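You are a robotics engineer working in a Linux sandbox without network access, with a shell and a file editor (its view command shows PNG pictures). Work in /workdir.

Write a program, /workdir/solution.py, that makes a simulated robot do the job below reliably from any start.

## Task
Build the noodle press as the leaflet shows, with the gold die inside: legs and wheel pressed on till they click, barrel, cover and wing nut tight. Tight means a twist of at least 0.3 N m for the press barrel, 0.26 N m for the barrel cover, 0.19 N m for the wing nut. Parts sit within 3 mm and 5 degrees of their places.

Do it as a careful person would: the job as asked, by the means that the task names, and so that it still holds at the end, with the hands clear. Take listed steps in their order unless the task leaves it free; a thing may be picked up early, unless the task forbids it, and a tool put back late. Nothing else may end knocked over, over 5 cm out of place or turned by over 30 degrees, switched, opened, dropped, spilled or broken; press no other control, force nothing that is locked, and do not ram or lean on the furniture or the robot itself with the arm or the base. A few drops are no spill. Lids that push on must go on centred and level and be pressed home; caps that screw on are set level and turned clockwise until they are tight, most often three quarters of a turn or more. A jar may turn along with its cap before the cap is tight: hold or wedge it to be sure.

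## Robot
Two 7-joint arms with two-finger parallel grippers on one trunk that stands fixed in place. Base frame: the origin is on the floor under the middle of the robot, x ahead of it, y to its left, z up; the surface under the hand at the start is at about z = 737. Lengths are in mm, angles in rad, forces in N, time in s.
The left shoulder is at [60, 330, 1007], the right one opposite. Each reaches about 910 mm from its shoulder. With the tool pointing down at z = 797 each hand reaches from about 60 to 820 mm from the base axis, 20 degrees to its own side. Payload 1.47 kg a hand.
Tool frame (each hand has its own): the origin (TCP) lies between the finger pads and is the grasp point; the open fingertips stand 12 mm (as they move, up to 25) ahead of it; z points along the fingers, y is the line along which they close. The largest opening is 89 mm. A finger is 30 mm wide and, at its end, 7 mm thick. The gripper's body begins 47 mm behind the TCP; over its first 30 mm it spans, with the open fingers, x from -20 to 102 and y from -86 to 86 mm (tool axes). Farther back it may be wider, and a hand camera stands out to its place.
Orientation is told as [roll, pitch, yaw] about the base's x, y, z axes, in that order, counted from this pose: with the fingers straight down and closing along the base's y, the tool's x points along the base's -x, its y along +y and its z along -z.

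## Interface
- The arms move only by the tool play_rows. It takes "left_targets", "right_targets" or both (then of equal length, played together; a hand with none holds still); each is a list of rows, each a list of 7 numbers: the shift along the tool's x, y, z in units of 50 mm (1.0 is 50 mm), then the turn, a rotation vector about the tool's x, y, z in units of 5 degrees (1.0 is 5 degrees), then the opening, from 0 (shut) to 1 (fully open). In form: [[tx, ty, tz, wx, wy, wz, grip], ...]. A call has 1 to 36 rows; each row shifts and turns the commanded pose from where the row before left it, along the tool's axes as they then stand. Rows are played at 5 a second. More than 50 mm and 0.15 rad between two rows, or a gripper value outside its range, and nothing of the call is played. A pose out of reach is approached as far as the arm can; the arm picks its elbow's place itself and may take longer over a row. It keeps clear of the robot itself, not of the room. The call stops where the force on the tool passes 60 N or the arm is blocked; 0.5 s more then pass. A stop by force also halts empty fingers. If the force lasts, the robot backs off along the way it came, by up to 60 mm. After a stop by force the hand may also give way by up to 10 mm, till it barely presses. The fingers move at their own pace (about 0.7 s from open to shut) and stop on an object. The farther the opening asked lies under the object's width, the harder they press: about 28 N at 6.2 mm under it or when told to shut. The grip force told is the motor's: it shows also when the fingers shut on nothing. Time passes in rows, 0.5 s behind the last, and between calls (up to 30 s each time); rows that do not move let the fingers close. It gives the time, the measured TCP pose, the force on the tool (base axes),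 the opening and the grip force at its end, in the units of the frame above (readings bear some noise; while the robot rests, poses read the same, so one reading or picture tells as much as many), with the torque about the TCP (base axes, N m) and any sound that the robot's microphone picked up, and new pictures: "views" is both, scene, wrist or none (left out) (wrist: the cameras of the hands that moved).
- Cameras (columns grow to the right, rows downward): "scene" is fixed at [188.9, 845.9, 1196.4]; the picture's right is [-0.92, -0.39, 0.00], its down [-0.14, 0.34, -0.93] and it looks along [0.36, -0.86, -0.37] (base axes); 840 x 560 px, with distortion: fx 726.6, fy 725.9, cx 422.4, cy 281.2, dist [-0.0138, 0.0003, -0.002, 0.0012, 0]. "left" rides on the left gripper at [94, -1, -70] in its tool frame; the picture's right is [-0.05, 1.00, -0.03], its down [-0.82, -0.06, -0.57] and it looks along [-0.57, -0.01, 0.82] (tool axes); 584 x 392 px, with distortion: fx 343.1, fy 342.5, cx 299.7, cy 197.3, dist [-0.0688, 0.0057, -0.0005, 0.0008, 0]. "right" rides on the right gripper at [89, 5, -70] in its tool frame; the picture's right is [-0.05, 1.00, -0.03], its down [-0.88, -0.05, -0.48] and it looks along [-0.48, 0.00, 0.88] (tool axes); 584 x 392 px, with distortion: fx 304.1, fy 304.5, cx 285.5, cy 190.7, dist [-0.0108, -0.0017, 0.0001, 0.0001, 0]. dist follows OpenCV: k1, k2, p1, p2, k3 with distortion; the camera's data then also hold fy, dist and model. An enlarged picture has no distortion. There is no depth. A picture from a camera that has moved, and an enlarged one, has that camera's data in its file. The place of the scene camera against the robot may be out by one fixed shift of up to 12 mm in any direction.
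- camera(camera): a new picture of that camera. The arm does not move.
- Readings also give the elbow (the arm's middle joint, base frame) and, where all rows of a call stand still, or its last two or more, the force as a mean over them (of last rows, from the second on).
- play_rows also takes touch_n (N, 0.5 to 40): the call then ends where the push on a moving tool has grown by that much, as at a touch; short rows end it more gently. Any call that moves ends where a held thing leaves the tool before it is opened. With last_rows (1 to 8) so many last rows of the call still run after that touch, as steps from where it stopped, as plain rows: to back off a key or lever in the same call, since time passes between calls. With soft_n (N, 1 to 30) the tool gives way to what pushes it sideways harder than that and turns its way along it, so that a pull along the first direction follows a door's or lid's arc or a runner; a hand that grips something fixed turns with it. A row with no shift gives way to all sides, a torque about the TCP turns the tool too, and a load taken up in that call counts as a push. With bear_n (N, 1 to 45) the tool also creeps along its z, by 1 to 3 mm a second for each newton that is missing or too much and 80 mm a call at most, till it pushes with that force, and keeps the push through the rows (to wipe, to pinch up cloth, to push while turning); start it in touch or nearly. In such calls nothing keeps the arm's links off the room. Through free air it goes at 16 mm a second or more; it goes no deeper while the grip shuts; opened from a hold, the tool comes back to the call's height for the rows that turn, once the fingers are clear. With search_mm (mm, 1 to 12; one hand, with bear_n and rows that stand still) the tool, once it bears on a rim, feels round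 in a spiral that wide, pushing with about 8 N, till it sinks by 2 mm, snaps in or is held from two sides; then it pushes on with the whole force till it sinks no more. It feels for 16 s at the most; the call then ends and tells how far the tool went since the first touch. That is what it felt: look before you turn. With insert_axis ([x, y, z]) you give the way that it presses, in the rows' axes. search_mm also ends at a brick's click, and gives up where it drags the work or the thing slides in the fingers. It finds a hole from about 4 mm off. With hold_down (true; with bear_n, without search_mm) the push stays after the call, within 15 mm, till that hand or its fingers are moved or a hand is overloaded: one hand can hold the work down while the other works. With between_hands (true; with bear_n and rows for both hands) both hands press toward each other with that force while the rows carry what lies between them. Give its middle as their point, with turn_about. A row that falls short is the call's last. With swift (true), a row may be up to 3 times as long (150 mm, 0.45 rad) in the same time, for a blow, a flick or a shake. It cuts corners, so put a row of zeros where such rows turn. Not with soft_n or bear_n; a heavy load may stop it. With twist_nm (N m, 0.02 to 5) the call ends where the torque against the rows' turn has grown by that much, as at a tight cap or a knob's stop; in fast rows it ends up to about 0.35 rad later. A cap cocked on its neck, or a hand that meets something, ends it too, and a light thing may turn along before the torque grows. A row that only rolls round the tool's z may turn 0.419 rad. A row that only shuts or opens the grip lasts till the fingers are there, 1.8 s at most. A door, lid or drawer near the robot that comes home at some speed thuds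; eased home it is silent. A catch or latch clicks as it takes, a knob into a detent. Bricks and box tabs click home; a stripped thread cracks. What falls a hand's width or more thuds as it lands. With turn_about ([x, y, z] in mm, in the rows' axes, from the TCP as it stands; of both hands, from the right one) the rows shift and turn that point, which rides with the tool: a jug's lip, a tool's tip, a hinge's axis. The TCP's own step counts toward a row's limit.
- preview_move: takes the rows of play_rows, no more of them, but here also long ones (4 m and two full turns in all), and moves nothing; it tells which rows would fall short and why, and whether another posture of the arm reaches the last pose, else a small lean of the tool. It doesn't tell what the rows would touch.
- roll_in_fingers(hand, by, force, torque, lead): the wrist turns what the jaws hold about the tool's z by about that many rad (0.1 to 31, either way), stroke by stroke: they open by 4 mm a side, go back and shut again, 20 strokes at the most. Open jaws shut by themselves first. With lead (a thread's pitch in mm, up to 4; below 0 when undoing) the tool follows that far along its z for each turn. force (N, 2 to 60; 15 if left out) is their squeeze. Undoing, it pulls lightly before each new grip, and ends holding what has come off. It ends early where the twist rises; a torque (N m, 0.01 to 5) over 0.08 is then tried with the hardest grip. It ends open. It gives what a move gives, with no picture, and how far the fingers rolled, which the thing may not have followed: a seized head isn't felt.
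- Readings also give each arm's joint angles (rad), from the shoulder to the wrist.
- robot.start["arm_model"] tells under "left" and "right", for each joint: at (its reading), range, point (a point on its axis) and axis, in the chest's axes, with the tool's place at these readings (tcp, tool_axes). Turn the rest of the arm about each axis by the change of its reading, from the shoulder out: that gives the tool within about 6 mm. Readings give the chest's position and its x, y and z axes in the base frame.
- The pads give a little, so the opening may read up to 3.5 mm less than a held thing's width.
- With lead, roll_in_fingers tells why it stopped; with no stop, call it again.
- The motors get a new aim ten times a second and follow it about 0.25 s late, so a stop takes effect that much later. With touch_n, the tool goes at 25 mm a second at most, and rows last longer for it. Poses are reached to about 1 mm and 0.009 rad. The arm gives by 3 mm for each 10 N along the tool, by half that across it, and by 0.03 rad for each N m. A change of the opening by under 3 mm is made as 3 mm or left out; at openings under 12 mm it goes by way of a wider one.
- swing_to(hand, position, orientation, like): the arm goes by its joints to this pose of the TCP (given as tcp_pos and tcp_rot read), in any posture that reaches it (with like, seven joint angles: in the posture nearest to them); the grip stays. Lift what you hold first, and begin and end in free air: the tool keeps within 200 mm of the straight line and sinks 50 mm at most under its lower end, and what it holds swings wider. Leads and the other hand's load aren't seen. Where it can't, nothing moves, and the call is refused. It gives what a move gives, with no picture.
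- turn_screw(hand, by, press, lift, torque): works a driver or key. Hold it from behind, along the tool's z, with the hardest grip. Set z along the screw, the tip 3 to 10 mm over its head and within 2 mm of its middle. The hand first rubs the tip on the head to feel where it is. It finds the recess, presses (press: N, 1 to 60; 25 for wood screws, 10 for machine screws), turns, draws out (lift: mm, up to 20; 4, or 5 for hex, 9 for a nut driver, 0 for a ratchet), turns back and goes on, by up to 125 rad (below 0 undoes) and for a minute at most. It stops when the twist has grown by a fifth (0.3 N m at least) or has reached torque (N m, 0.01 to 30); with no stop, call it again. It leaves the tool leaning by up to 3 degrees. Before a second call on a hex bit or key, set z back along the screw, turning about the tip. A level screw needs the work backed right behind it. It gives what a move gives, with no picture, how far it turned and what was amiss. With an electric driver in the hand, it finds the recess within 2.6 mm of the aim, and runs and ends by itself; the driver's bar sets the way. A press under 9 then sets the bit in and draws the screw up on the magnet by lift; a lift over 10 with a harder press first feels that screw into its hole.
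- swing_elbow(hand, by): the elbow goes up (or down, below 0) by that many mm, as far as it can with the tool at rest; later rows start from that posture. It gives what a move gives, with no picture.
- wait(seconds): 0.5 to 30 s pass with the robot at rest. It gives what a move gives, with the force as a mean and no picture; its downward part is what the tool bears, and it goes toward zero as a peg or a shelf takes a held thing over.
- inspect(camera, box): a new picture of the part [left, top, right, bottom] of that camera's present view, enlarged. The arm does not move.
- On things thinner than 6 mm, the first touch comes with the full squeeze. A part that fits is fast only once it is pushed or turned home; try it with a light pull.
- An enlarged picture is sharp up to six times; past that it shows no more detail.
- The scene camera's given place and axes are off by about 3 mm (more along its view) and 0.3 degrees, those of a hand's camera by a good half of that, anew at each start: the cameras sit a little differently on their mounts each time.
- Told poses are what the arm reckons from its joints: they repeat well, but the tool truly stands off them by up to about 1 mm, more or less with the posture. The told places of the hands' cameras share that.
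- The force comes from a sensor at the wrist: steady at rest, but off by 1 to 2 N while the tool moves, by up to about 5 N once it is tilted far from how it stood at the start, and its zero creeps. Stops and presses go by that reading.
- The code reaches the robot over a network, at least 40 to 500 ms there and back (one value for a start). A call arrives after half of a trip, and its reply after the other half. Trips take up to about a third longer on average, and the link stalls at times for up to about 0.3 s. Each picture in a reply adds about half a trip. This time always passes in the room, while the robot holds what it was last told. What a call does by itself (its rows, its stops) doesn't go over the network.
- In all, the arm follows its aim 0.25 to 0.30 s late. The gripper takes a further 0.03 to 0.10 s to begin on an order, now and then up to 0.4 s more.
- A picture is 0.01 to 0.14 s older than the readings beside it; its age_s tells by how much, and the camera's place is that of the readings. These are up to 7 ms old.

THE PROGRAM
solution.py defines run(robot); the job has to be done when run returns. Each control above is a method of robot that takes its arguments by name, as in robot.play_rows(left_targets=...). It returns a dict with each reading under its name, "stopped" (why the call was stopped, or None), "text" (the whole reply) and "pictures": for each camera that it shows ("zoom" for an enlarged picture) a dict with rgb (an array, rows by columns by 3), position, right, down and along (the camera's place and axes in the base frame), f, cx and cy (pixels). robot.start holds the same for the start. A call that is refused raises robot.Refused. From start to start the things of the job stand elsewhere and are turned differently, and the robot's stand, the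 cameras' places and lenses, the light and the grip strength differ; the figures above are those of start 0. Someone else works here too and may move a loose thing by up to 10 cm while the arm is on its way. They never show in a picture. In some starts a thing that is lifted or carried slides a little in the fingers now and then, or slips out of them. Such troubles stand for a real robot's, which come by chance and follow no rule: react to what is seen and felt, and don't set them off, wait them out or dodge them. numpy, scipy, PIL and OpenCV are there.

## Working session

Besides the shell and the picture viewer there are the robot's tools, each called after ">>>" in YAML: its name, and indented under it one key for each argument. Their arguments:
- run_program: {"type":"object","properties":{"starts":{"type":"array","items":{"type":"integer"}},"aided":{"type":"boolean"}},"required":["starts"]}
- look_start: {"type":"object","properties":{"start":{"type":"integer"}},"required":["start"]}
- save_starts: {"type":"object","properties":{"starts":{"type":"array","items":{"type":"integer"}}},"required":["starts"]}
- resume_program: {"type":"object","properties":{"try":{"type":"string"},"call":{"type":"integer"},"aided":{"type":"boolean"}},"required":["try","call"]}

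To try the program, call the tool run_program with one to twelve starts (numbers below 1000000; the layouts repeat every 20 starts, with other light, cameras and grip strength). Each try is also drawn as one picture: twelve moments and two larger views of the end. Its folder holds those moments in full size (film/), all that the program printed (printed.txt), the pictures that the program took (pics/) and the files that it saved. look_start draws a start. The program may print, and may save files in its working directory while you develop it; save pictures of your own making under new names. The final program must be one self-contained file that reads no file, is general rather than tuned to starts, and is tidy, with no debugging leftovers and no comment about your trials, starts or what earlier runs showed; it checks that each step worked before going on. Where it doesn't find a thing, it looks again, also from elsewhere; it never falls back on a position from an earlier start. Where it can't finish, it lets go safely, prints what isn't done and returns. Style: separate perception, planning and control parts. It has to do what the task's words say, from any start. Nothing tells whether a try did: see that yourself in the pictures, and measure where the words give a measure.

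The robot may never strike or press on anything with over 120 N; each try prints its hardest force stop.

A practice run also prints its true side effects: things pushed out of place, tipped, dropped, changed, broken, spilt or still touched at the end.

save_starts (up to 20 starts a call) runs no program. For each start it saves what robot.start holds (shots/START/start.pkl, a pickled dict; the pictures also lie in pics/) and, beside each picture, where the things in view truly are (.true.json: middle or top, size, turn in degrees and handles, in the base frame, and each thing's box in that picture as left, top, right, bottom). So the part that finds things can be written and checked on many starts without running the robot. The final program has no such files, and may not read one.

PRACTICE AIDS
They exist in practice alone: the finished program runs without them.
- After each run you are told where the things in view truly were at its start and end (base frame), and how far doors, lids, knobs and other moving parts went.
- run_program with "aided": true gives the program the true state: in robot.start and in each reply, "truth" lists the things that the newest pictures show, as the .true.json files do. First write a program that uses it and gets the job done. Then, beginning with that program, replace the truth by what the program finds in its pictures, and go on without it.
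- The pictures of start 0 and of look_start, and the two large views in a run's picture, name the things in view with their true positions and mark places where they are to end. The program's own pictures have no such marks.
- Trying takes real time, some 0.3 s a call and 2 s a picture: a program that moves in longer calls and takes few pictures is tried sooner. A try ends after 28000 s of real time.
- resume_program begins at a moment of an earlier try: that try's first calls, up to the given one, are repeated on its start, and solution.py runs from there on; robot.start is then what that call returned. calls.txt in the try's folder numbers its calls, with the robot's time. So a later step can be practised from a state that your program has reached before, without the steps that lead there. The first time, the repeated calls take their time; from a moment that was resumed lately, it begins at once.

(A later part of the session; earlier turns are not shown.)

```bash
cd /workdir && cat dev/mk.sh dev/harness.py dev/ex1.py dev/lg.sh; ls runs | tail -8; ls runs/017_start50 | head
```

```text
#!/bin/bash
cd /workdir; cat src/*.py > solution.py; [ "$1" = final ] || cat dev/harness.py "$@" >> solution.py; python -c "import ast;ast.parse(open('solution.py').read())"; wc -l solution.py

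# ---- dev harness ----
import pickle, time, traceback
np.set_printoptions(precision=2,suppress=True)
_L=open('log.txt','w',buffering=1); _S=dict(n=0,truth={},ev=[],t0=time.time(),clock=0,shots=0)
def _f(v,d=1): return '['+' '.join('%.*f'%(d,x) for x in np.ravel(v))+']'
def _log(*a): print(*a,file=_L)
def _truth(n,t):
    key=n.split()[0] if 'die' in n or 'leg' in n else {'barrel':'press barrel'}.get(n,n)
    c=[k for k in _S['truth'] if key in k['name']]
    return min(c,key=lambda k:norm(k['centre']-t.middle)) if c else None
def _th(n,t):
    if t is None: return 'None'
    k=_truth(n,t); s='%s %.2f %s t%.1f'%(n,t.score,_f(t.middle),t.tilt/DEG)
    return s+(' err%s T%d'%(_f(t.middle-k['centre']),k['tilt']) if k else '')
def _pk(t): return t and (t.shape.name,t.pose.p,t.pose.R,t.scale,t.score)
def _pv(v): return dict(id=v.id,cam=(v.camera.p,v.camera.R),f=v.f,c=v.centre+.5,fingers=[_pk(f) for f in v.fingers])
_EV=open('events.pkl','wb')
def _ev(**k): pickle.dump(dict(k,call=_S['n'],truth=_S['truth']),_EV); _EV.flush()
def _wrap(owner,name):
    def deco(fn):
        old=owner[name] if isinstance(owner,dict) else getattr(owner,name); new=lambda *a,**k:fn(old,*a,**k)
        owner.__setitem__(name,new) if isinstance(owner,dict) else setattr(owner,name,new)
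    return deco
@_wrap(Link,'call')
def _(old,self,control,**a):
    try: r=old(self,control,**a)
    except Setback as e: _log('  REFUSED',control,e); raise
    _S['n']+=1; _S['clock']=self.readings.get('clock',0)
    if control=='inspect': _S['truth']=r.get('truth') or []; return r
    h=a.get('hand') or ('left' if 'left_targets' in a else 'right'); rows=np.array(a.get(h+'_targets',[[0]*7]))
    ex={k:v for k,v in r.items() if not k.startswith(('left_','right_','chest')) and k not in('text','truth','pictures','clock') and v is not None}
    _log('  .',_S['n'],r.get('clock'),control[:4],h[0],len(rows),*['%s=%s'%(k,v if np.isscalar(v) else _f(v)) for k,v in a.items() if 'targets' not in k and k not in('hand','like','orientation','position')],_f(r[h+'_tcp_pos']),_f(r[h+'_tcp_rot'],3),'F',_f(r[h+'_contact_force']),'T',_f(r[h+'_wrist_torque'],2),'w',r[h+'_grip_width'],r[h+'_grip_force'],'q',_f(r[h+'_joint angles']),ex or '')
    return r
@_wrap(Arm,'picture')
def _(old,self,box):
    v=old(self,box); v.id=_S['n']; return v
@_wrap(Setback,'__init__')
def _(old,self,*a): _log('!! SETBACK',*a); _S.setdefault('setbacks',[]).append('%s@%d: %s'%(_S.get('step'),_S['n'],a[0][:60])); old(self,*a)
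@_wrap(globals(),'track')
def _(old,g,view,spread,others,reach=6.):
    t=old(g,view,spread,others,reach); n=t.shape.name
    if n in('die','leg'): n=_S['step'] if n in _S['step'] else 'gold die'
    _log(' track',view.id,_th(n,t),'moved',_f(t.middle-g[0].middle)); _ev(kind='track',name=n,step=_S.get('step'),guess=_pk(g[0]),thing=_pk(t),views=[_pv(view)],others=[_pk(o) for o in others],spread=spread); return t
@_wrap(Scene,'recognise')
def _(old,self,n,g,views):
    t=old(self,n,g,views); _log(' recognise',[v.id for v in views],_th(n,t),'guess',_f(g.middle),t and colour(t,views,self.others(n))); _ev(kind='recognise',name=n,guess=_pk(g),thing=_pk(t),views=[_pv(v) for v in views],scene={k:_pk(o) for k,o in self.things.items()}); return t
@_wrap(Scene,'identify')
def _(old,self,names,views):
    _ev(kind='identify',names=names,views=[_pv(v) for v in views],scene={k:_pk(o) for k,o in self.things.items()})
    d=old(self,names,views); _log(' identify base',_f(self.base.pose.p),'%.4f'%self.base.scale,[(n,round(self.things[n].score,2)) for n in names if n in self.things],'doubt',[(n,round(t.score,2),_f(t.middle,0)) for n,t in d[:6]]); return d
@_wrap(Lookout,'gauge')
def _(old,self): old(self); _log(' gauge',_f(self.scene.base.pose.p),'%.4f'%self.scene.base.scale)
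def _tell(g,t):
    if not g.hand: return 'NONE'
    h=t.pose.inverse()@g.pick; q=g.pick.local(t.point(Z*(GRIPS[t.shape].low+GRIPS[t.shape].high)/2))
    return '%s cost %.1f lean %.0f x %.0f bite %.1f arc %.0f'%(g.hand,g.cost,np.arctan2(h.R[2,0],-h.R[2,2])/DEG,q[0],fingertip(g.width)-q[2],g.arc/DEG)
@_wrap(Planner,'transfer')
def _(old,self,step,*a):
    _ev(kind='transfer',name=step.name,scene={k:_pk(o) for k,o in self.scene.things.items()})
    g=old(self,step,*a); _log(' plan',_tell(g,self.scene.things[step.name])); return g
@_wrap(Planner,'stroke')
def _(old,self,n,*a,**k): g=old(self,n,*a,**k); _log(' stroke',_tell(g,self.scene.things[n])); return g
@_wrap(Assembly,'insert')
def _(old,self,arm,step,pose):
    _log(' insert to',_f(pose.p)); r=old(self,arm,step,pose); _log(' inserted',r,'off',_f(arm.tool(arm.load.pose.p)-pose(arm.load.pose.p))); return r
@_wrap(Assembly,'persist')
def _(old,self,step):
    _S['step']=step.name; _log('==',step.name,'mount','call',_S['n'],'clock',_S['clock'],'real %.0f'%(time.time()-_S['t0']))
    _ev(kind='state',name=step.name,scene={k:_pk(o) for k,o in self.scene.things.items()},cams={h:((a.camera.mount.p,a.camera.mount.R),(a.camera.correction.p,a.camera.correction.R)) for h,a in self.hands.arms.items()})
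    return old(self,step)
for _n in ('tighten','tamp','tug'):
    @_wrap(Assembly,_n)
    def _(old,self,step): _log('==',step.name,old.__name__,'call',_S['n'],'clock',_S['clock'],'real %.0f'%(time.time()-_S['t0'])); return old(self,step)
@_wrap(Planner,'relay')
def _(old,self,n,*a): g=old(self,n,*a); _log(' relay',_tell(g,self.scene.things[n]),'w %.1f'%g.width); _S.setdefault('setbacks',[]).append('relay '+n); return g
@_wrap(Arm,'screw')
def _(old,self,c,arc,t):
    _S['peak']=0; r=old(self,c,arc,t); _log(' screw',r,'%.2f'%_S['peak'])
    if r: _S.setdefault('tight',[]).append(round(float(_S['peak']),2))
    return r
@_wrap(Arm,'twist')
def _(old,self,c): r=old(self,c); _S['peak']=max(_S.get('peak',0),r); return r
@_wrap(Scene,'is_seated')
def _(old,self,step):
    r=old(self,step); d=self.things[step.name].middle-self.seat(step).middle
    if norm(d)<30: _log(' seated',r,_f(d))
    return r
@_wrap(globals(),'run')
def _(old,robot):
    try: old(robot)
    except Exception: _log(traceback.format_exc()); print(traceback.format_exc()[-700:])
    print('clock',_S['clock'],'real %.0f'%(time.time()-_S['t0']),'calls',_S['n'],'tight',_S.get('tight'),_S.get('setbacks',[])[:12])
_seat=Scene.seat
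Scene.seat=lambda self,step: Thing(NUT,self.base.pose.shifted(200*Z),self.base.scale) if step.shape is NUT else _seat(self,step)
_ws=wing_slope
def _build(self):
    global wing_slope
    self.lookout.survey(); st=STEPS['wing nut']; n=_S['step']=st.name
    def relay():
        r=self.planner.relay(n,[]); self.lay_down(self.take(n,r),n,r.place); self.lookout.locate(n); print('relay c%.0f w%.0f'%(r.cost,r.width),end='; ')
    for k,share in enumerate((.5,.25,1,.5,.75,.25,.5,0,1,.5)):
        wing_slope=lambda t:2*share*_ws(t); _log('== trial',k)
        try:
            self.lookout.locate(n)
            if k==0 or abs(self.scene.things[n].tilt/DEG-90)>10: print('t%.0f'%(self.scene.things[n].tilt/DEG),end=' '); relay()
            g=self.planner.transfer(st,[]); print('s',share,'roll %.0f c%.0f'%(_ws(self.scene.things[n])/DEG,g.cost),end=' ')
            arm=self.take(n,g); h=self.lookout.load(arm); print('w',arm.opening,'%.2f'%h.score,'skew %.0f'%(np.arcsin(arm.load.pose.R[1,0])/DEG),end=' | ')
            self.lay_down(arm,n,self.taken_at)
        except Setback as e:
            print('FAIL',str(e)[:22],end=' | ')
            for arm in self.hands.arms.values(): self.empty(arm,n)
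Assembly.build=_build
#!/bin/bash
# lg.sh run from-pattern to-pattern : compact log
awk "/$2/,/$3/" /workdir/runs/$1/log.txt | sed -E -e 's/\{?"(right|left) joints allow[^]]*\]\}?,?//; s/ q \[[^]]*\]//; s/the force on the tool changed by as much as was asked/touch/g; s/; the commanded pose now lies on the row.s line, as far along as the tool got//g; s/\((right|left) hand\)//g; s/.stopped in row [0-9]+ .: "[^"]*"//; s/\{.stopped.: "stopped in row/ST/; s/play //'
015_start29
015_start31
016_start40
016_start45
016_start50
017_start27
017_start50
017_start52
calls.txt
events.pkl
film
film.png
log.txt
pics
printed.txt
solution.py
```

```bash
cd /workdir && for s in 50 27 52; do cat runs/017_start$s/printed.txt | cut -c1-1200; echo; done; dev/lg.sh 017_start50 '== trial 0' '== trial 3' | cut -c1-210
```

```text
t91 relay c6 w30; s 0.5 roll -18 c13 FAIL the fingers missed it | t118 FAIL the fingers missed it | t118 relay c6 w36; s 1 roll 1 c15 w 37.2 0.78 skew -1 | t119 FAIL it slipped out of the  | s 0.75 roll 16 c10 FAIL the fingers missed it | s 0.25 roll 17 c26 w 37.6 0.84 skew 4 | FAIL it slipped out of the  | t114 FAIL the fingers missed it | s 0 roll 17 c30 FAIL no hand can get at it | s 1 roll 17 c10 FAIL the fingers missed it | s 0.5 roll 17 c14 FAIL it slipped out of the  | clock 412.8 real 479 calls 219 tight None ['relay wing nut', 'wing nut@87: the fingers missed it', 'relay wing nut', 'wing nut@99: the fingers missed it', 'relay wing nut', 'relay wing nut', 'wing nut@144: it slipped out of the fingers', 'wing nut@160: the fingers missed it', 'wing nut@174: it slipped out of the fingers', 'relay wing nut', 'wing nut@187: the fingers missed it', 'wing nut@191: no hand can get at it']

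t90 relay c7 w20; s 0.5 roll 18 c13 w 37.3 0.83 skew 7 | s 0.25 roll 17 c28 FAIL the fingers missed it | t118 relay c5 w15; s 1 roll -4 c10 FAIL the fingers missed it | t119 relay c5 w15; s 0.5 roll 5 c11 FAIL the fingers missed it | s 0.75 roll 9 c10 FAIL the fingers missed it | s 0.25 roll 17 c27 FAIL the fingers missed it | t118 relay c5 w15; s 0.5 roll -17 c16 w 37.3 0.81 skew -7 | s 0 roll -18 c30 FAIL no hand can get at it | s 1 roll -18 c10 FAIL the fingers missed it | s 0.5 roll -17 c15 FAIL the fingers missed it | clock 537.8 real 602 calls 260 tight None ['relay wing nut', 'wing nut@106: the fingers missed it', 'relay wing nut', 'wing nut@137: the fingers missed it', 'relay wing nut', 'wing nut@168: the fingers missed it', 'wing nut@182: the fingers missed it', 'wing nut@196: the fingers missed it', 'relay wing nut', 'wing nut@235: no hand can get at it', 'wing nut@247: the fingers missed it', 'wing nut@260: the fingers missed it']

t91 relay c6 w30; s 0.5 roll -17 c13 w 37.2 0.83 skew -7 | s 0.25 roll -17 c29 w 37.2 0.84 skew -3 | s 1 roll -17 c10 FAIL the fingers missed it | t118 relay c10 w36; s 0.5 roll -3 c14 w 37.2 0.80 skew 2 | t118 relay c10 w15; s 0.75 roll -17 c11 FAIL the fingers missed it | s 0.25 roll -17 c24 FAIL the fingers missed it | t118 relay c7 w15; s 0.5 roll -17 c13 w 37.2 0.82 skew -7 | s 0 roll -17 c30 FAIL no hand can get at it | s 1 roll -17 c10 FAIL the fingers missed it | t118 relay c8 w15; s 0.5 roll -17 c13 w 37.2 0.83 skew -7 | clock 582.6 real 692 calls 284 tight None ['relay wing nut', 'wing nut@123: the fingers missed it', 'relay wing nut', 'relay wing nut', 'wing nut@187: the fingers missed it', 'wing nut@202: the fingers missed it', 'relay wing nut', 'wing nut@239: no hand can get at it', 'wing nut@251: the fingers missed it',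 'relay wing nut']

== trial 0
  . 58 68.8 r 7 [526.7 -49.9 856.5] [0.002 0.003 -2.615] F [-0.9 -0.1 0.0] T [0.01 -0.13 0.00] w 88.7 0.0 
  . 60 72.5 r 14 [518.4 -41.7 854.9] [0.000 0.000 -1.049] F [-0.2 -0.1 -0.3] T [0.02 -0.02 0.00] w 88.7 0.0 
 recognise [59, 61] wing nut 0.62 [516.7 -51.6 751.1] t90.7 err[-0.3 -0.6 -1.9] T90 guess [517.3 -49.3 752.1] [ 0.08 -0.85 -0.5 ]
 relay left cost 5.8 lean 91 x 3 bite -1.7 arc 0 w 30.3
  . 62 78.6 r 16 [310.6 -429.8 1087.5] [0.000 0.000 -3.140] F [0.1 0.3 0.6] T [-0.04 0.02 0.00] w 88.7 0.1 
  . 63 83.3 l 20 [518.2 -48.4 833.8] [-0.005 -0.002 2.545] F [0.0 0.3 0.2] T [-0.04 0.01 0.00] w 40.5 0.0 
 track 64 nut 0.77 [516.7 -51.9 752.7] t90.4 err[-0.3 -0.9 -0.3] T90 moved [-0.0 -0.4 -0.5]
  . 65 84.7 l 2 [518.8 -49.7 824.0] [0.003 0.004 2.545] F [0.4 -0.1 0.2] T [0.00 0.05 0.00] w 40.5 0.1 
  . 66 87.3 l 10 touch_n=6 [518.0 -48.9 779.0] [0.002 0.000 2.550] F [0.0 0.5 0.2] T [-0.08 -0.01 0.00] w 40.5 0.1 
  . 67 88.4 l 1 [517.8 -48.9 778.8] [0.004 0.000 2.550] F [-0.1 0.0 0.2] T [-0.04 0.00 0.00] w 30.8 27.9 
  . 68 89.9 l 4 [517.6 -49.0 800.8] [0.002 0.000 2.550] F [0.0 0.3 0.0] T [-0.05 0.01 0.00] w 30.8 28.1 
  . 69 91.5 l 5 [547.0 -34.4 814.8] [-0.007 0.007 2.541] F [0.0 0.1 0.0] T [-0.02 0.01 0.01] w 30.8 27.7 
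  . 70 95.4 l 15 touch_n=3 [547.3 -34.9 779.0] [-0.007 0.007 2.541] F [0.0 0.0 0.5] T [-0.01 0.01 0.00] w 30.8 28.1 ST 15 : touch",  }
  . 71 96.5 l 1 [547.2 -34.9 778.9] [-0.007 0.007 2.541] F [0.1 0.1 0.2] T [-0.02 0.01 0.00] w 41.6 0.0 
  . 72 98.6 l 7 [546.9 -34.7 843.5] [-0.007 0.007 2.541] F [0.1 0.2 0.3] T [-0.03 0.02 0.00] w 41.6 0.0 
  . 73 103.5 l 17 [308.3 427.7 1087.7] [-0.002 0.002 -3.133] F [0.0 0.2 0.3] T [-0.03 0.00 0.01] w 41.6 0.0 
  . 74 107.7 r 17 [556.5 -34.1 856.3] [0.000 -0.003 -2.356] F [-0.6 -0.5 0.5] T [0.06 -0.09 0.01] w 88.7 0.1 
  . 76 111.4 r 14 [549.7 -43.5 856.4] [0.000 -0.002 2.358] F [-0.1 0.0 0.4] T [0.00 -0.02 0.01] w 88.7 0.0 
 recognise [75, 77] wing nut 0.85 [546.6 -37.5 752.5] t90.6 err[-0.4 -0.5 -0.5] T90 guess [548.2 -35.3 752.9] [ 0.08 -0.81 -0.45]
 plan left cost 13.5 lean 90 x -0 bite 2.0 arc 0
  . 78 116.7 r 15 [307.8 -430.4 1085.9] [-0.002 0.008 3.140] F [-0.2 -0.3 0.4] T [0.06 -0.01 0.00] w 88.7 0.1 
  . 79 118.0 swin r 1 [310.2 -430.1 1086.8] [0.004 0.002 3.140] F [0.1 0.0 0.2] T [0.00 0.00 0.00] w 88.7 0.1 
  . 80 123.5 l 20 [550.7 -49.3 830.0] [-0.152 -0.014 -3.011] F [0.1 0.1 0.4] T [-0.02 0.03 0.01] w 46.7 0.1 
 track 81 nut 0.83 [546.2 -38.4 752.2] t90.5 err[-0.8 -1.4 -0.8] T90 moved [-0.4 -0.9 -0.9]
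  . 82 124.9 l 2 [552.7 -48.4 822.4] [-0.150 -0.005 -3.011] F [0.0 -0.1 0.4] T [-0.02 0.00 0.01] w 46.7 0.0 
  . 83 127.5 l 10 touch_n=6 [551.3 -40.6 776.0] [-0.159 -0.010 -3.006] F [0.0 0.0 0.3] T [-0.02 0.01 0.01] w 46.7 0.0 
  . 84 129.3 l 8 touch_n=2 [551.4 -40.6 773.0] [-0.157 -0.009 -3.006] F [0.1 0.3 0.9] T [-0.05 0.01 0.01] w 46.7 0.1 ST 6 : touch",  }
  . 85 130.6 l 1 [555.1 -41.8 780.6] [-0.154 -0.002 -3.004] F [1.9 0.8 9.7] T [0.00 0.05 -0.01] w 14.1 28.1 
  . 86 132.2 l 1 [555.0 -41.6 780.5] [-0.154 -0.002 -3.004] F [0.1 0.2 0.3] T [-0.05 0.02 0.01] w 46.0 0.1 
  . 87 134.3 l 7 [553.4 -51.2 836.9] [-0.155 -0.011 -3.004] F [0.2 0.2 0.2] T [-0.04 0.03 0.01] w 46.0 0.0 
!! SETBACK the fingers missed it
== trial 1
  . 88 138.6 l 18 [311.1 430.7 1088.6] [0.000 0.002 3.140] F [0.1 0.3 0.2] T [-0.04 0.03 0.00] w 46.0 0.1 
  . 89 142.8 r 17 [554.5 -37.6 855.6] [0.000 -0.004 -2.355] F [-0.1 -0.4 0.2] T [0.06 -0.01 -0.01] w 88.7 0.1 
  . 91 146.6 r 14 [547.0 -46.9 856.1] [-0.004 0.000 2.356] F [-0.3 -0.4 0.0] T [0.05 -0.04 0.00] w 88.7 0.1 
 recognise [90, 92] wing nut 0.82 [557.9 -46.4 751.8] t117.9 err[-0.1 0.6 -0.2] T119 guess [546.2 -38.4 752.2] [ 0.09 -0.85 -0.51]
 relay right cost 6.3 lean 127 x 3 bite -6.5 arc 0 w 16.7
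  . 93 150.7 r 6 [559.3 -43.2 836.1] [-0.002 -0.001 2.876] F [-0.3 -0.4 0.0] T [0.05 -0.05 -0.01] w 26.8 0.0 
 track 94 nut 0.85 [558.5 -46.1 752.7] t117.7 err[0.5 0.9 0.7] T119 moved [0.6 0.3 0.5]
  . 95 152.0 r 2 [559.4 -43.0 827.4] [-0.002 -0.002 2.875] F [-0.2 -0.4 0.0] T [0.06 -0.03 0.00] w 26.8 0.1 
  . 96 154.7 r 10 touch_n=6 [559.3 -43.1 782.4] [0.004 0.007 2.880] F [-0.5 -0.8 0.1] T [0.11 -0.08 0.00] w 26.8 0.0 
  . 97 155.7 r 1 [560.4 -41.5 786.9] [-0.002 0.011 2.880] F [-0.8 0.6 6.7] T [0.08 -0.04 0.00] w 0.0 21.6 
  . 98 157.2 r 1 [560.3 -41.7 786.9] [-0.002 0.009 2.880] F [0.1 -0.4 0.2] T [0.05 0.00 0.00] w 26.8 0.0 
  . 99 159.3 r 7 [558.8 -43.3 846.9] [0.000 0.000 2.880] F [-0.5 0.0 0.0] T [-0.01 -0.09 -0.01] w 26.8 0.0 
!! SETBACK the fingers missed it
== trial 2
  . 100 160.6 r 3 [564.7 -52.7 856.6] [0.005 0.003 2.880] F [-0.5 -0.1 0.1] T [0.01 -0.08 0.00] w 88.3 0.0 
  . 102 164.4 r 14 [565.1 -41.1 854.9] [0.002 0.004 -1.833] F [-0.9 0.0 0.0] T [0.00 -0.14 0.00] w 88.3 0.0 
 recognise [101, 103] wing nut 0.79 [558.4 -46.7 752.7] t118.1 err[0.4 0.3 0.7] T119 guess [558.5 -46.1 752.7] [ 0.1  -0.91 -0.58]
 relay right cost 5.8 lean 118 x 4 bite 3.4 arc 0 w 35.7
  . 104 170.0 r 20 [557.6 -46.6 825.9] [0.003 -0.002 1.990] F [-0.5 0.1 0.3] T [-0.01 -0.08 0.00] w 45.6 0.1 
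 track 105 nut 0.84 [558.1 -46.3 751.9] t118.2 err[0.1 0.7 -0.1] T119 moved [-0.3 0.4 -0.7]
  . 106 171.2 r 1 [559.0 -46.2 818.8] [-0.005 0.002 1.981] F [-0.5 -0.3 0.2] T [0.04 -0.08 0.00] w 45.6 0.2 
  . 107 173.8 r 10 touch_n=6 [557.3 -47.0 773.9] [0.002 0.000 1.988] F [-0.6 -0.3 0.5] T [0.05 -0.09 0.00] w 45.6 0.0 
  . 108 175.9 r 8 touch_n=2 [557.2 -46.9 768.6] [0.000 0.000 1.988] F [-0.3 0.6 0.6] T [-0.07 -0.06 0.01] w 45.6 0.0 ST 7 : touch",  }
  . 109 177.0 r 1 [557.6 -46.7 769.7] [0.000 0.000 1.988] F [-0.4 -0.1 2.8] T [0.00 -0.03 -0.01] w 37.2 27.9 
  . 110 178.4 r 4 [557.3 -46.7 790.6] [0.000 0.000 1.988] F [-0.4 -0.1 0.2] T [0.03 -0.06 0.00] w 37.2 27.7 
  . 111 180.5 r 7 [546.1 -100.0 804.5] [0.007 0.489 1.991] F [-0.7 -0.1 0.4] T [0.05 -0.09 0.04] w 37.2 28.5 
  . 112 184.0 r 15 touch_n=3 [546.1 -99.5 774.0] [0.007 0.489 1.991] F [-0.6 -0.3 0.4] T [0.06 -0.11 0.04] w 37.2 27.9 ST 14 : touch",  }
  . 113 185.1 r 1 [546.1 -99.5 774.0] [0.007 0.489 1.991] F [-0.8 -0.3 0.3] T [0.05 -0.11 0.05] w 48.1 0.1 
  . 114 187.1 r 7 [533.5 -71.4 830.8] [0.007 0.489 1.991] F [-1.0 0.1 0.3] T [0.01 -0.14 0.06] w 48.1 0.2 
  . 115 189.2 r 7 [543.4 -113.8 862.0] [0.000 0.001 1.572] F [-0.5 -0.3 0.3] T [0.05 -0.09 0.00] w 88.7 0.0 
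  . 117 193.0 r 14 [556.4 -112.4 861.0] [0.002 0.005 3.138] F [-0.2 -0.4 0.3] T [0.07 -0.03 -0.01] w 88.7 0.0 
 recognise [116, 118] wing nut 0.82 [551.6 -112.9 752.1] t117.8 err[-0.4 0.1 0.1] T119 guess [549.3 -107.0 758.3] [ 0.09 -0.89 -0.59]
 plan left cost 15.3 lean 120 x 0 bite 2.0 arc 0
  . 119 199.5 r 13 [310.9 -431.5 1086.1] [-0.001 0.002 3.140] F [-0.4 -0.2 -0.1] T [0.04 -0.06 0.00] w 88.7 0.1 
  . 120 204.4 l 21 [552.2 -114.9 827.2] [-0.002 0.040 1.984] F [-0.2 0.5 0.4] T [-0.07 -0.02 0.01] w 46.0 0.1 
 track 121 nut 0.83 [551.4 -113.7 751.3] t118.1 err[-0.6 -0.7 -0.7] T119 moved [-0.2 -0.8 -0.9]
  . 122 205.8 l 2 [552.1 -114.4 819.2] [-0.002 0.040 1.984] F [-0.2 0.3 0.3] T [-0.04 -0.02 0.01] w 46.0 0.1 
  . 123 208.4 l 10 touch_n=6 [553.5 -117.4 774.6] [0.005 0.036 1.984] F [-0.1 0.4 0.5] T [-0.06 -0.02 0.01] w 46.0 0.1 
  . 124 210.5 l 8 touch_n=2 [553.5 -117.7 769.3] [0.005 0.036 1.984] F [-0.4 0.3 0.7] T [-0.03 -0.02 0.02] w 46.0 0.1 ST 7 : touch",  }
  . 125 212.1 l 1 [553.8 -117.2 770.3] [0.000 0.038 1.984] F [1.6 -0.2 2.5] T [-0.02 -0.05 -0.01] w 37.2 27.5 
  . 126 213.6 l 4 [554.0 -117.7 791.4] [0.001 0.038 1.984] F [-0.1 0.3 0.0] T [-0.05 -0.01 0.01] w 37.2 27.9 
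 track 127 nut 0.78 [552.0 -114.0 772.9] t119.3 err[0.0 -1.0 0.9] T118 moved [-0.3 -0.1 0.5]
  . 128 215.6 l 5 [553.7 -117.0 805.2] [0.001 0.038 1.984] F [-0.2 0.2 0.2] T [-0.03 -0.03 0.01] w 37.2 27.7 
  . 129 219.5 l 15 touch_n=3 [553.7 -117.3 770.3] [0.001 0.038 1.984] F [-0.1 0.5 0.6] T [-0.04 -0.03 0.01] w 37.2 28.2 ST 15 : touch",  }
  . 130 220.6 l 1 [553.7 -117.3 770.3] [0.001 0.038 1.984] F [0.0 0.4 0.3] T [-0.06 -0.01 0.01] w 48.1 0.0 
  . 131 222.6 l 7 [552.5 -114.4 835.2] [0.001 0.038 1.984] F [-0.3 0.3 0.2] T [-0.05 -0.04 0.01] w 48.1 0.1 
== trial 3
```

```bash
cd /workdir && dev/lg.sh 017_start27 '== trial 2' '== trial 5' | grep -v 'w 88\.' | cut -c1-190 | grep -E 'trial|recog|plan|relay|track|touch_n=[26]|SETB| 2[0-9]\.[0-9] *$' | head -60
```

```text
== trial 2
 recognise [109, 111] wing nut 0.81 [402.3 -50.5 755.4] t118.4 err[0.3 -0.5 -0.6] T119 guess [406.0 -46.5 756.6] [ 0.14 -0.4  -0.61]
 relay left cost 5.5 lean -118 x -4 bite -6.6 arc 0 w 15.4
 track 115 nut 0.83 [402.3 -50.4 756.4] t118.5 err[0.3 -0.4 0.4] T119 moved [0.0 0.1 0.2]
  . 117 202.0 l 9 touch_n=6 [402.2 -49.4 786.5] [-0.002 -0.002 -2.798] F [-0.2 0.0 0.2] T [0.00 -0.03 0.01] w 25.9 0.1 
  . 118 203.1 l 1 [402.1 -49.4 786.5] [-0.002 -0.002 -2.798] F [0.0 0.0 0.2] T [-0.01 0.00 0.01] w 12.8 28.2 
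  . 119 204.7 l 4 [402.8 -49.5 808.4] [-0.002 0.000 -2.798] F [-0.2 0.1 -0.1] T [-0.02 -0.03 -0.01] w 12.8 27.7 
  . 120 206.8 l 7 [415.4 -39.6 817.8] [0.009 -0.494 -2.801] F [-0.2 0.1 0.0] T [-0.03 -0.04 0.01] w 12.8 27.9 
 recognise [127, 129] wing nut 0.64 [401.1 -43.1 755.9] t89.4 err[0.1 -0.1 -1.1] T90 guess [402.5 -45.3 757.4] [ 0.1 -0.4 -0.5]
 plan left cost 10.3 lean 90 x 0 bite 3.5 arc 0
 track 132 nut 0.57 [401.9 -43.0 756.2] t89.5 err[0.9 -0.0 -0.8] T90 moved [0.8 0.1 -1.1]
  . 134 244.8 l 10 touch_n=6 [397.6 -44.3 776.6] [0.000 0.011 0.365] F [-0.3 0.0 0.4] T [0.00 -0.04 -0.01] w 46.4 0.0 
  . 135 246.1 l 1 [398.6 -45.8 781.1] [0.003 0.005 0.365] F [-2.1 1.1 8.9] T [0.21 0.10 0.03] w 24.8 28.3 
!! SETBACK the fingers missed it
== trial 3
 recognise [140, 142] wing nut 0.80 [397.1 -44.3 755.3] t118.6 err[0.1 -0.3 -0.7] T119 guess [401.9 -43.0 756.2] [ 0.13 -0.42 -0.64]
 relay left cost 5.5 lean -119 x -4 bite -6.6 arc 0 w 15.4
 track 146 nut 0.82 [397.5 -44.1 756.4] t118.6 err[0.5 -0.1 0.4] T119 moved [0.5 0.2 0.2]
  . 148 278.6 l 9 touch_n=6 [397.8 -43.9 786.2] [0.002 -0.005 -2.934] F [-0.1 0.2 0.4] T [-0.02 0.00 0.00] w 25.2 0.1 
  . 149 279.9 l 1 [397.7 -43.8 786.1] [0.002 -0.005 -2.934] F [-0.2 0.2 0.4] T [-0.02 -0.02 -0.01] w 13.7 27.7 
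  . 150 281.3 l 4 [397.4 -43.6 807.9] [0.000 -0.005 -2.934] F [-0.1 0.1 0.0] T [-0.02 -0.01 -0.01] w 13.7 27.5 
  . 151 283.4 l 7 [417.4 -41.6 817.7] [-0.003 -0.499 -2.932] F [-0.2 0.1 0.1] T [-0.01 -0.04 0.01] w 13.7 27.8 
 recognise [158, 160] wing nut 0.63 [403.2 -47.3 756.1] t89.3 err[0.2 -0.3 -0.9] T90 guess [403.4 -44.5 757.2] [ 0.11 -0.43 -0.36]
 plan left cost 10.6 lean 90 x -0 bite 2.0 arc 0
 track 163 nut 0.60 [403.6 -47.2 756.7] t89.7 err[0.6 -0.2 -0.3] T90 moved [0.4 0.1 -0.6]
  . 165 318.5 l 10 touch_n=6 [399.2 -48.5 778.2] [0.047 0.010 0.213] F [-0.1 0.1 0.2] T [-0.02 -0.01 0.00] w 46.1 0.0 
  . 166 319.8 l 1 [400.1 -49.6 782.0] [0.040 0.017 0.214] F [-1.0 0.7 6.4] T [-0.15 0.00 -0.01] w 24.8 28.1 
!! SETBACK the fingers missed it
== trial 4
 recognise [171, 173] wing nut 0.65 [405.9 -52.5 756.4] t89.3 err[-0.1 0.5 -0.6] T90 guess [403.6 -47.2 756.7] [ 0.12 -0.44 -0.38]
 plan left cost 10.5 lean 90 x -0 bite 2.0 arc 0
 track 177 nut 0.83 [406.4 -52.6 756.2] t89.3 err[0.4 0.4 -0.8] T90 moved [0.5 -0.0 -1.1]
  . 179 352.1 l 9 touch_n=6 [402.1 -53.7 779.4] [0.038 0.014 0.299] F [0.1 0.2 0.3] T [-0.02 0.01 0.01] w 46.4 0.0 
  . 180 353.1 l 1 [402.9 -54.8 781.7] [0.033 0.003 0.297] F [-1.1 0.8 4.7] T [-0.09 -0.02 -0.02] w 24.5 27.8 
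!! SETBACK the fingers missed it
== trial 5
```

```bash
cd /workdir && dev/lg.sh 017_start50 '== trial 3' 'xxxx' | grep -v 'w 88\.' | cut -c1-250 | grep -E 'trial|recog|plan|relay|track|touch_n=[26]|SETB|ST | 2[0-9]\.[0-9] *$' | head -70; tail -5 runs/017_start50/printed.txt | cut -c1-100
```

```text
== trial 3
 recognise [134, 136] wing nut 0.84 [551.6 -111.8 750.4] t118.9 err[-0.4 1.2 -1.6] T119 guess [551.7 -113.6 751.8] [ 0.09 -0.87 -0.59]
 relay left cost 8.9 lean 119 x 4 bite -6.6 arc 0 w 15.4
 track 140 nut 0.85 [551.5 -112.8 751.2] t118.6 err[-0.5 0.2 -0.8] T119 moved [-0.1 -0.9 -1.1]
  . 142 250.8 l 9 touch_n=6 [551.0 -112.6 780.3] [-0.002 -0.002 2.021] F [0.2 0.3 1.3] T [-0.07 0.00 0.01] w 25.3 0.4 
  . 143 252.1 l 1 [551.3 -113.0 784.3] [0.000 0.002 2.023] F [-0.6 0.8 7.5] T [0.03 0.04 0.01] w 11.2 28.1 
!! SETBACK it slipped out of the fingers
== trial 4
 recognise [149, 151] wing nut 0.82 [551.7 -108.6 751.0] t89.6 err[-1.3 0.4 -2.0] T90 guess [549.7 -111.6 752.2] [ 0.07 -0.78 -0.52]
 plan left cost 10.4 lean 90 x -0 bite 2.0 arc 0
 track 155 nut 0.80 [552.3 -109.2 752.8] t89.5 err[-0.7 -0.2 -0.2] T90 moved [0.6 -0.6 -0.4]
  . 157 286.2 l 10 touch_n=6 [555.6 -113.1 774.9] [0.072 0.000 1.958] F [0.0 0.1 0.3] T [-0.02 0.01 0.02] w 46.7 0.1 
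!! SETBACK the fingers missed it
== trial 5
 recognise [163, 165] wing nut 0.85 [557.5 -106.5 752.0] t90.5 err[-0.5 0.5 -1.0] T90 guess [552.3 -109.2 752.8] [ 0.05 -0.77 -0.35]
 plan right cost 25.5 lean 90 x -0 bite 2.0 arc 0
 track 167 nut 0.84 [557.3 -106.8 751.8] t90.5 err[-0.7 0.2 -1.2] T90 moved [-0.2 -0.3 -1.4]
  . 169 311.6 r 10 touch_n=6 [563.3 -103.1 776.6] [0.220 -0.012 2.990] F [-0.3 -0.3 0.2] T [0.06 -0.07 -0.01] w 46.7 0.0  'stops so far': '1, the hardest at 60 N'}
  . 170 313.2 r 8 touch_n=2 [563.4 -102.8 774.3] [0.220 -0.012 2.990] F [-0.3 -0.6 0.7] T [0.06 -0.04 -0.01] w 46.7 0.1 ST 5 : touch",  'stops so far': '1, the hardest at 60 N', }
 track 173 nut 0.84 [556.0 -107.1 773.3] t89.9 err[-2.0 -0.1 -0.7] T90 moved [-0.9 0.0 -0.3]
!! SETBACK it slipped out of the fingers
== trial 6
 recognise [178, 180] wing nut 0.73 [571.8 -107.2 751.4] t114.4 err[-0.2 -0.2 -0.6] T119 guess [556.9 -106.5 753.2] [ 0.06 -0.83 -0.53]
 relay right cost 7.9 lean 115 x 4 bite -5.9 arc 0 w 15.0
 track 182 nut 0.75 [571.9 -106.8 752.7] t115.0 err[-0.1 0.2 0.7] T119 moved [0.1 0.5 0.3]
  . 184 335.3 r 10 touch_n=6 [571.2 -105.1 781.5] [0.002 0.002 -2.742] F [-0.2 -0.4 0.1] T [0.05 -0.04 -0.02] w 24.9 0.0  'stops so far': '1, the hardest at 60 N'}
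!! SETBACK the fingers missed it
== trial 7
 recognise [189, 191] wing nut 0.82 [570.1 -104.1 751.6] t90.4 err[0.1 0.9 -1.4] T90 guess [571.9 -106.8 752.7] [ 0.06 -0.78 -0.47]
 plan NONE
!! SETBACK no hand can get at it
== trial 8
 recognise [193, 195] wing nut 0.83 [570.3 -104.2 752.2] t90.5 err[0.3 0.8 -0.8] T90 guess [570.1 -104.1 753.2] [ 0.06 -0.79 -0.44]
 plan left cost 9.8 lean 90 x -0 bite 3.5 arc 0
 track 198 nut 0.84 [569.6 -105.8 752.5] t90.4 err[-0.4 -0.8 -0.5] T90 moved [-0.7 -1.6 -0.7]
  . 200 368.2 l 9 touch_n=6 [574.9 -105.2 772.6] [-0.002 -0.005 -3.084] F [0.3 0.2 0.4] T [-0.03 0.06 0.01] w 46.4 0.2  'stops so far': '1, the hardest at 60 N'}
!! SETBACK the fingers missed it
== trial 9
 recognise [206, 208] wing nut 0.86 [580.0 -99.7 751.4] t89.8 err[0.0 0.3 -1.6] T90 guess [569.6 -105.8 752.5] [ 0.06 -0.74 -0.42]
 plan left cost 14.3 lean 90 x -8 bite 2.0 arc 0
 track 212 nut 0.81 [580.3 -101.2 752.6] t89.5 err[0.3 -1.2 -0.4] T90 moved [0.3 -1.5 -0.6]
  . 214 404.1 l 9 touch_n=6 [580.5 -87.1 777.5] [0.149 0.004 -1.845] F [-0.2 -0.1 0.2] T [0.01 -0.01 0.01] w 46.4 0.1  'stops so far': '1, the hardest at 60 N'}
  . 215 406.2 l 8 touch_n=2 [581.0 -87.0 772.7] [0.147 0.004 -1.845] F [-0.1 0.2 0.8] T [0.00 0.03 0.00] w 46.4 0.3 ST 8 : touch",  'stops so far': '1, the hardest at 60 N', }
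!! SETBACK it slipped out of the fingers
t91 relay c6 w30; s 0.5 roll -18 c13 FAIL the fingers missed it | t118 FAIL the fingers missed it | 
```

```bash
cd /workdir && grep -E '^  \. (158|159|171|172|174|216|217|218) ' runs/017_start50/log.txt | sed -E 's/ q \[[^]]*\]//' | cut -c1-420; echo; for s in 27 52; do grep -E 'trial|touch_n=2|SETB' runs/017_start$s/log.txt | sed -E 's/.*touch_n=2 (\[[^]]*\]).*/graze \1/; s/!! SETBACK the fingers//; s/== trial/\n/' | tr '\n' ' '; echo; done
```

```text
  . 158 287.2 play l 1 [555.6 -116.1 779.7] [0.070 0.007 1.956] F [0.1 0.1 0.3] T [-0.04 0.03 0.01] w 14.8 23.6 {'stopped': 'stopped in row 1 (left hand): the force on the tool passed its limit at 60 N (the readings are from after the stop); the commanded pose is now the measured one', "left joints allow a turn about the tool's z of": [2.967, -3.665], 'stops so far': '1, the hardest at 60 N', 'stopped in row 1 (left 
  . 159 288.3 play l 1 [556.5 -115.1 780.6] [0.066 0.007 1.958] F [0.3 0.1 0.2] T [-0.02 0.04 0.00] w 46.4 0.1 {"left joints allow a turn about the tool's z of": [2.967, -3.665], 'stops so far': '1, the hardest at 60 N'}
  . 171 314.5 play r 1 [563.4 -102.5 774.3] [0.220 -0.012 2.990] F [-0.5 -0.3 0.3] T [0.06 -0.10 -0.01] w 37.6 27.7 {"right joints allow a turn about the tool's z of": [2.967, -4.189], 'stops so far': '1, the hardest at 60 N'}
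  . 172 315.9 play r 4 [563.0 -102.9 796.1] [0.220 -0.012 2.990] F [-0.3 -0.3 -0.2] T [0.04 -0.07 -0.01] w 37.6 27.3 {"right joints allow a turn about the tool's z of": [2.967, -4.189], 'stops so far': '1, the hardest at 60 N'}
  . 174 317.5 play r 5 [563.9 -102.3 810.2] [0.220 -0.012 2.990] F [-0.2 0.4 0.6] T [-0.03 -0.06 0.00] w 0.0 22.7 {'stopped': 'stopped in row 5 (right hand): the held thing left the tool; the commanded pose is now the measured one', "right joints allow a turn about the tool's z of": [2.967, -4.189], 'stops so far': '1, the hardest at 60 N', 'stopped in row 5 (right hand)': 'the held thing left the tool; the commanded
  . 216 408.0 play l 1 [580.8 -87.1 773.2] [0.147 0.004 -1.845] F [-0.1 0.0 0.4] T [0.00 0.00 0.01] w 37.2 27.2 {"left joints allow a turn about the tool's z of": [5.585, -1.396], 'stops so far': '1, the hardest at 60 N'}
  . 217 409.7 play l 4 [580.9 -87.2 794.7] [0.147 0.004 -1.845] F [0.0 0.0 0.2] T [0.00 0.01 0.01] w 1.1 3.1 {'stopped': 'stopped in row 4 (left hand): the held thing left the tool; the commanded pose is now the measured one', "left joints allow a turn about the tool's z of": [5.585, -1.396], 'stops so far': '1, the hardest at 60 N', 'stopped in row 4 (left hand)': 'the held thing left the tool; the commanded pose is
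  . 218 410.7 play l 1 [581.0 -87.2 794.8] [0.149 0.004 -1.845] F [0.1 0.0 0.1] T [0.00 0.02 0.01] w 12.0 0.1 {"left joints allow a turn about the tool's z of": [5.585, -1.396], 'stops so far': '1, the hardest at 60 N'}

  0 graze [391.4 32.3 774.2] graze [402.3 -48.9 776.9]   1 graze [402.6 -52.3 778.4]  missed it   2  missed it   3  missed it   4  missed it   5 graze [407.3 -63.3 778.3]  missed it   6 graze [395.6 -41.3 776.6]   7 !! SETBACK no hand can get at it   8  missed it   9 graze [395.7 -36.4 776.6]  missed it 
  0 graze [455.4 -116.3 786.7]   1 graze [458.0 -117.3 788.4]   2  missed it   3 graze [456.5 -119.4 782.7] graze [462.1 -116.8 783.7]   4  missed it   5 graze [450.6 -125.8 788.5]  missed it   6 graze [450.9 -118.2 786.7]   7 !! SETBACK no hand can get at it   8  missed it   9 graze [452.0 -188.1 786.3] 
```

```bash
cd /workdir && grep -n 'slipped' runs/01[0-6]*/log.txt | cut -c1-120 | head -20; cat dev/v.py | head -30; cat dev/sub.py
```

```text
runs/016_start40/log.txt:388:!! SETBACK it slipped out of the fingers
runs/016_start50/log.txt:284:!! SETBACK it slipped out of the fingers
"""v.py run:id,id ... [-c crop] : pictures of events with the fit drawn"""
from lib import *
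ims=[]; raw='-r' in sys.argv
for a in sys.argv[1:]:
    if ':' not in a: continue
    run,ids=a.split(':'); run=run.replace('s','_start'); E=events(run)
    for i in map(int,ids.split(',')):
        e,v=[(e,v) for e in E if 'views' in e for v in e['views'] if v['id']==i][-1]
        v=eview(run,v); t=e.get('thing') or e.get('guess')
        im=draw(v,[] if raw or not t else [unpack(t)],[unpack(o) for o in e.get('others',[]) if o[0]!='stand'])
        ims.append(cv2.putText(im,f'{run} {i}',(5,15),0,.5,(255,255,0),1))
mont(ims,2 if len(ims)<5 else 3,'/workdir/pics/a.png',1 if len(ims)<5 else .8)
def sub(f,a,b,n=1):
    import glob
    f=f if '/' in f else glob.glob(f'/workdir/src/{f}*.py')[0]
    s=open(f).read(); assert s.count(a)==n,(f,a,s.count(a)); open(f,'w').write(s.replace(a,b))
def between(f,a,b,new):
    """replace from the start of a up to (not including) b"""
    import glob
    f=f if '/' in f else glob.glob(f'/workdir/src/{f}*.py')[0]
    s=open(f).read(); assert s.count(a)==1,(f,a,s.count(a)); i=s.index(a); j=s.index(b,i+len(a)) if b else len(s)
    open(f,'w').write(s[:i]+new+s[j:])
```

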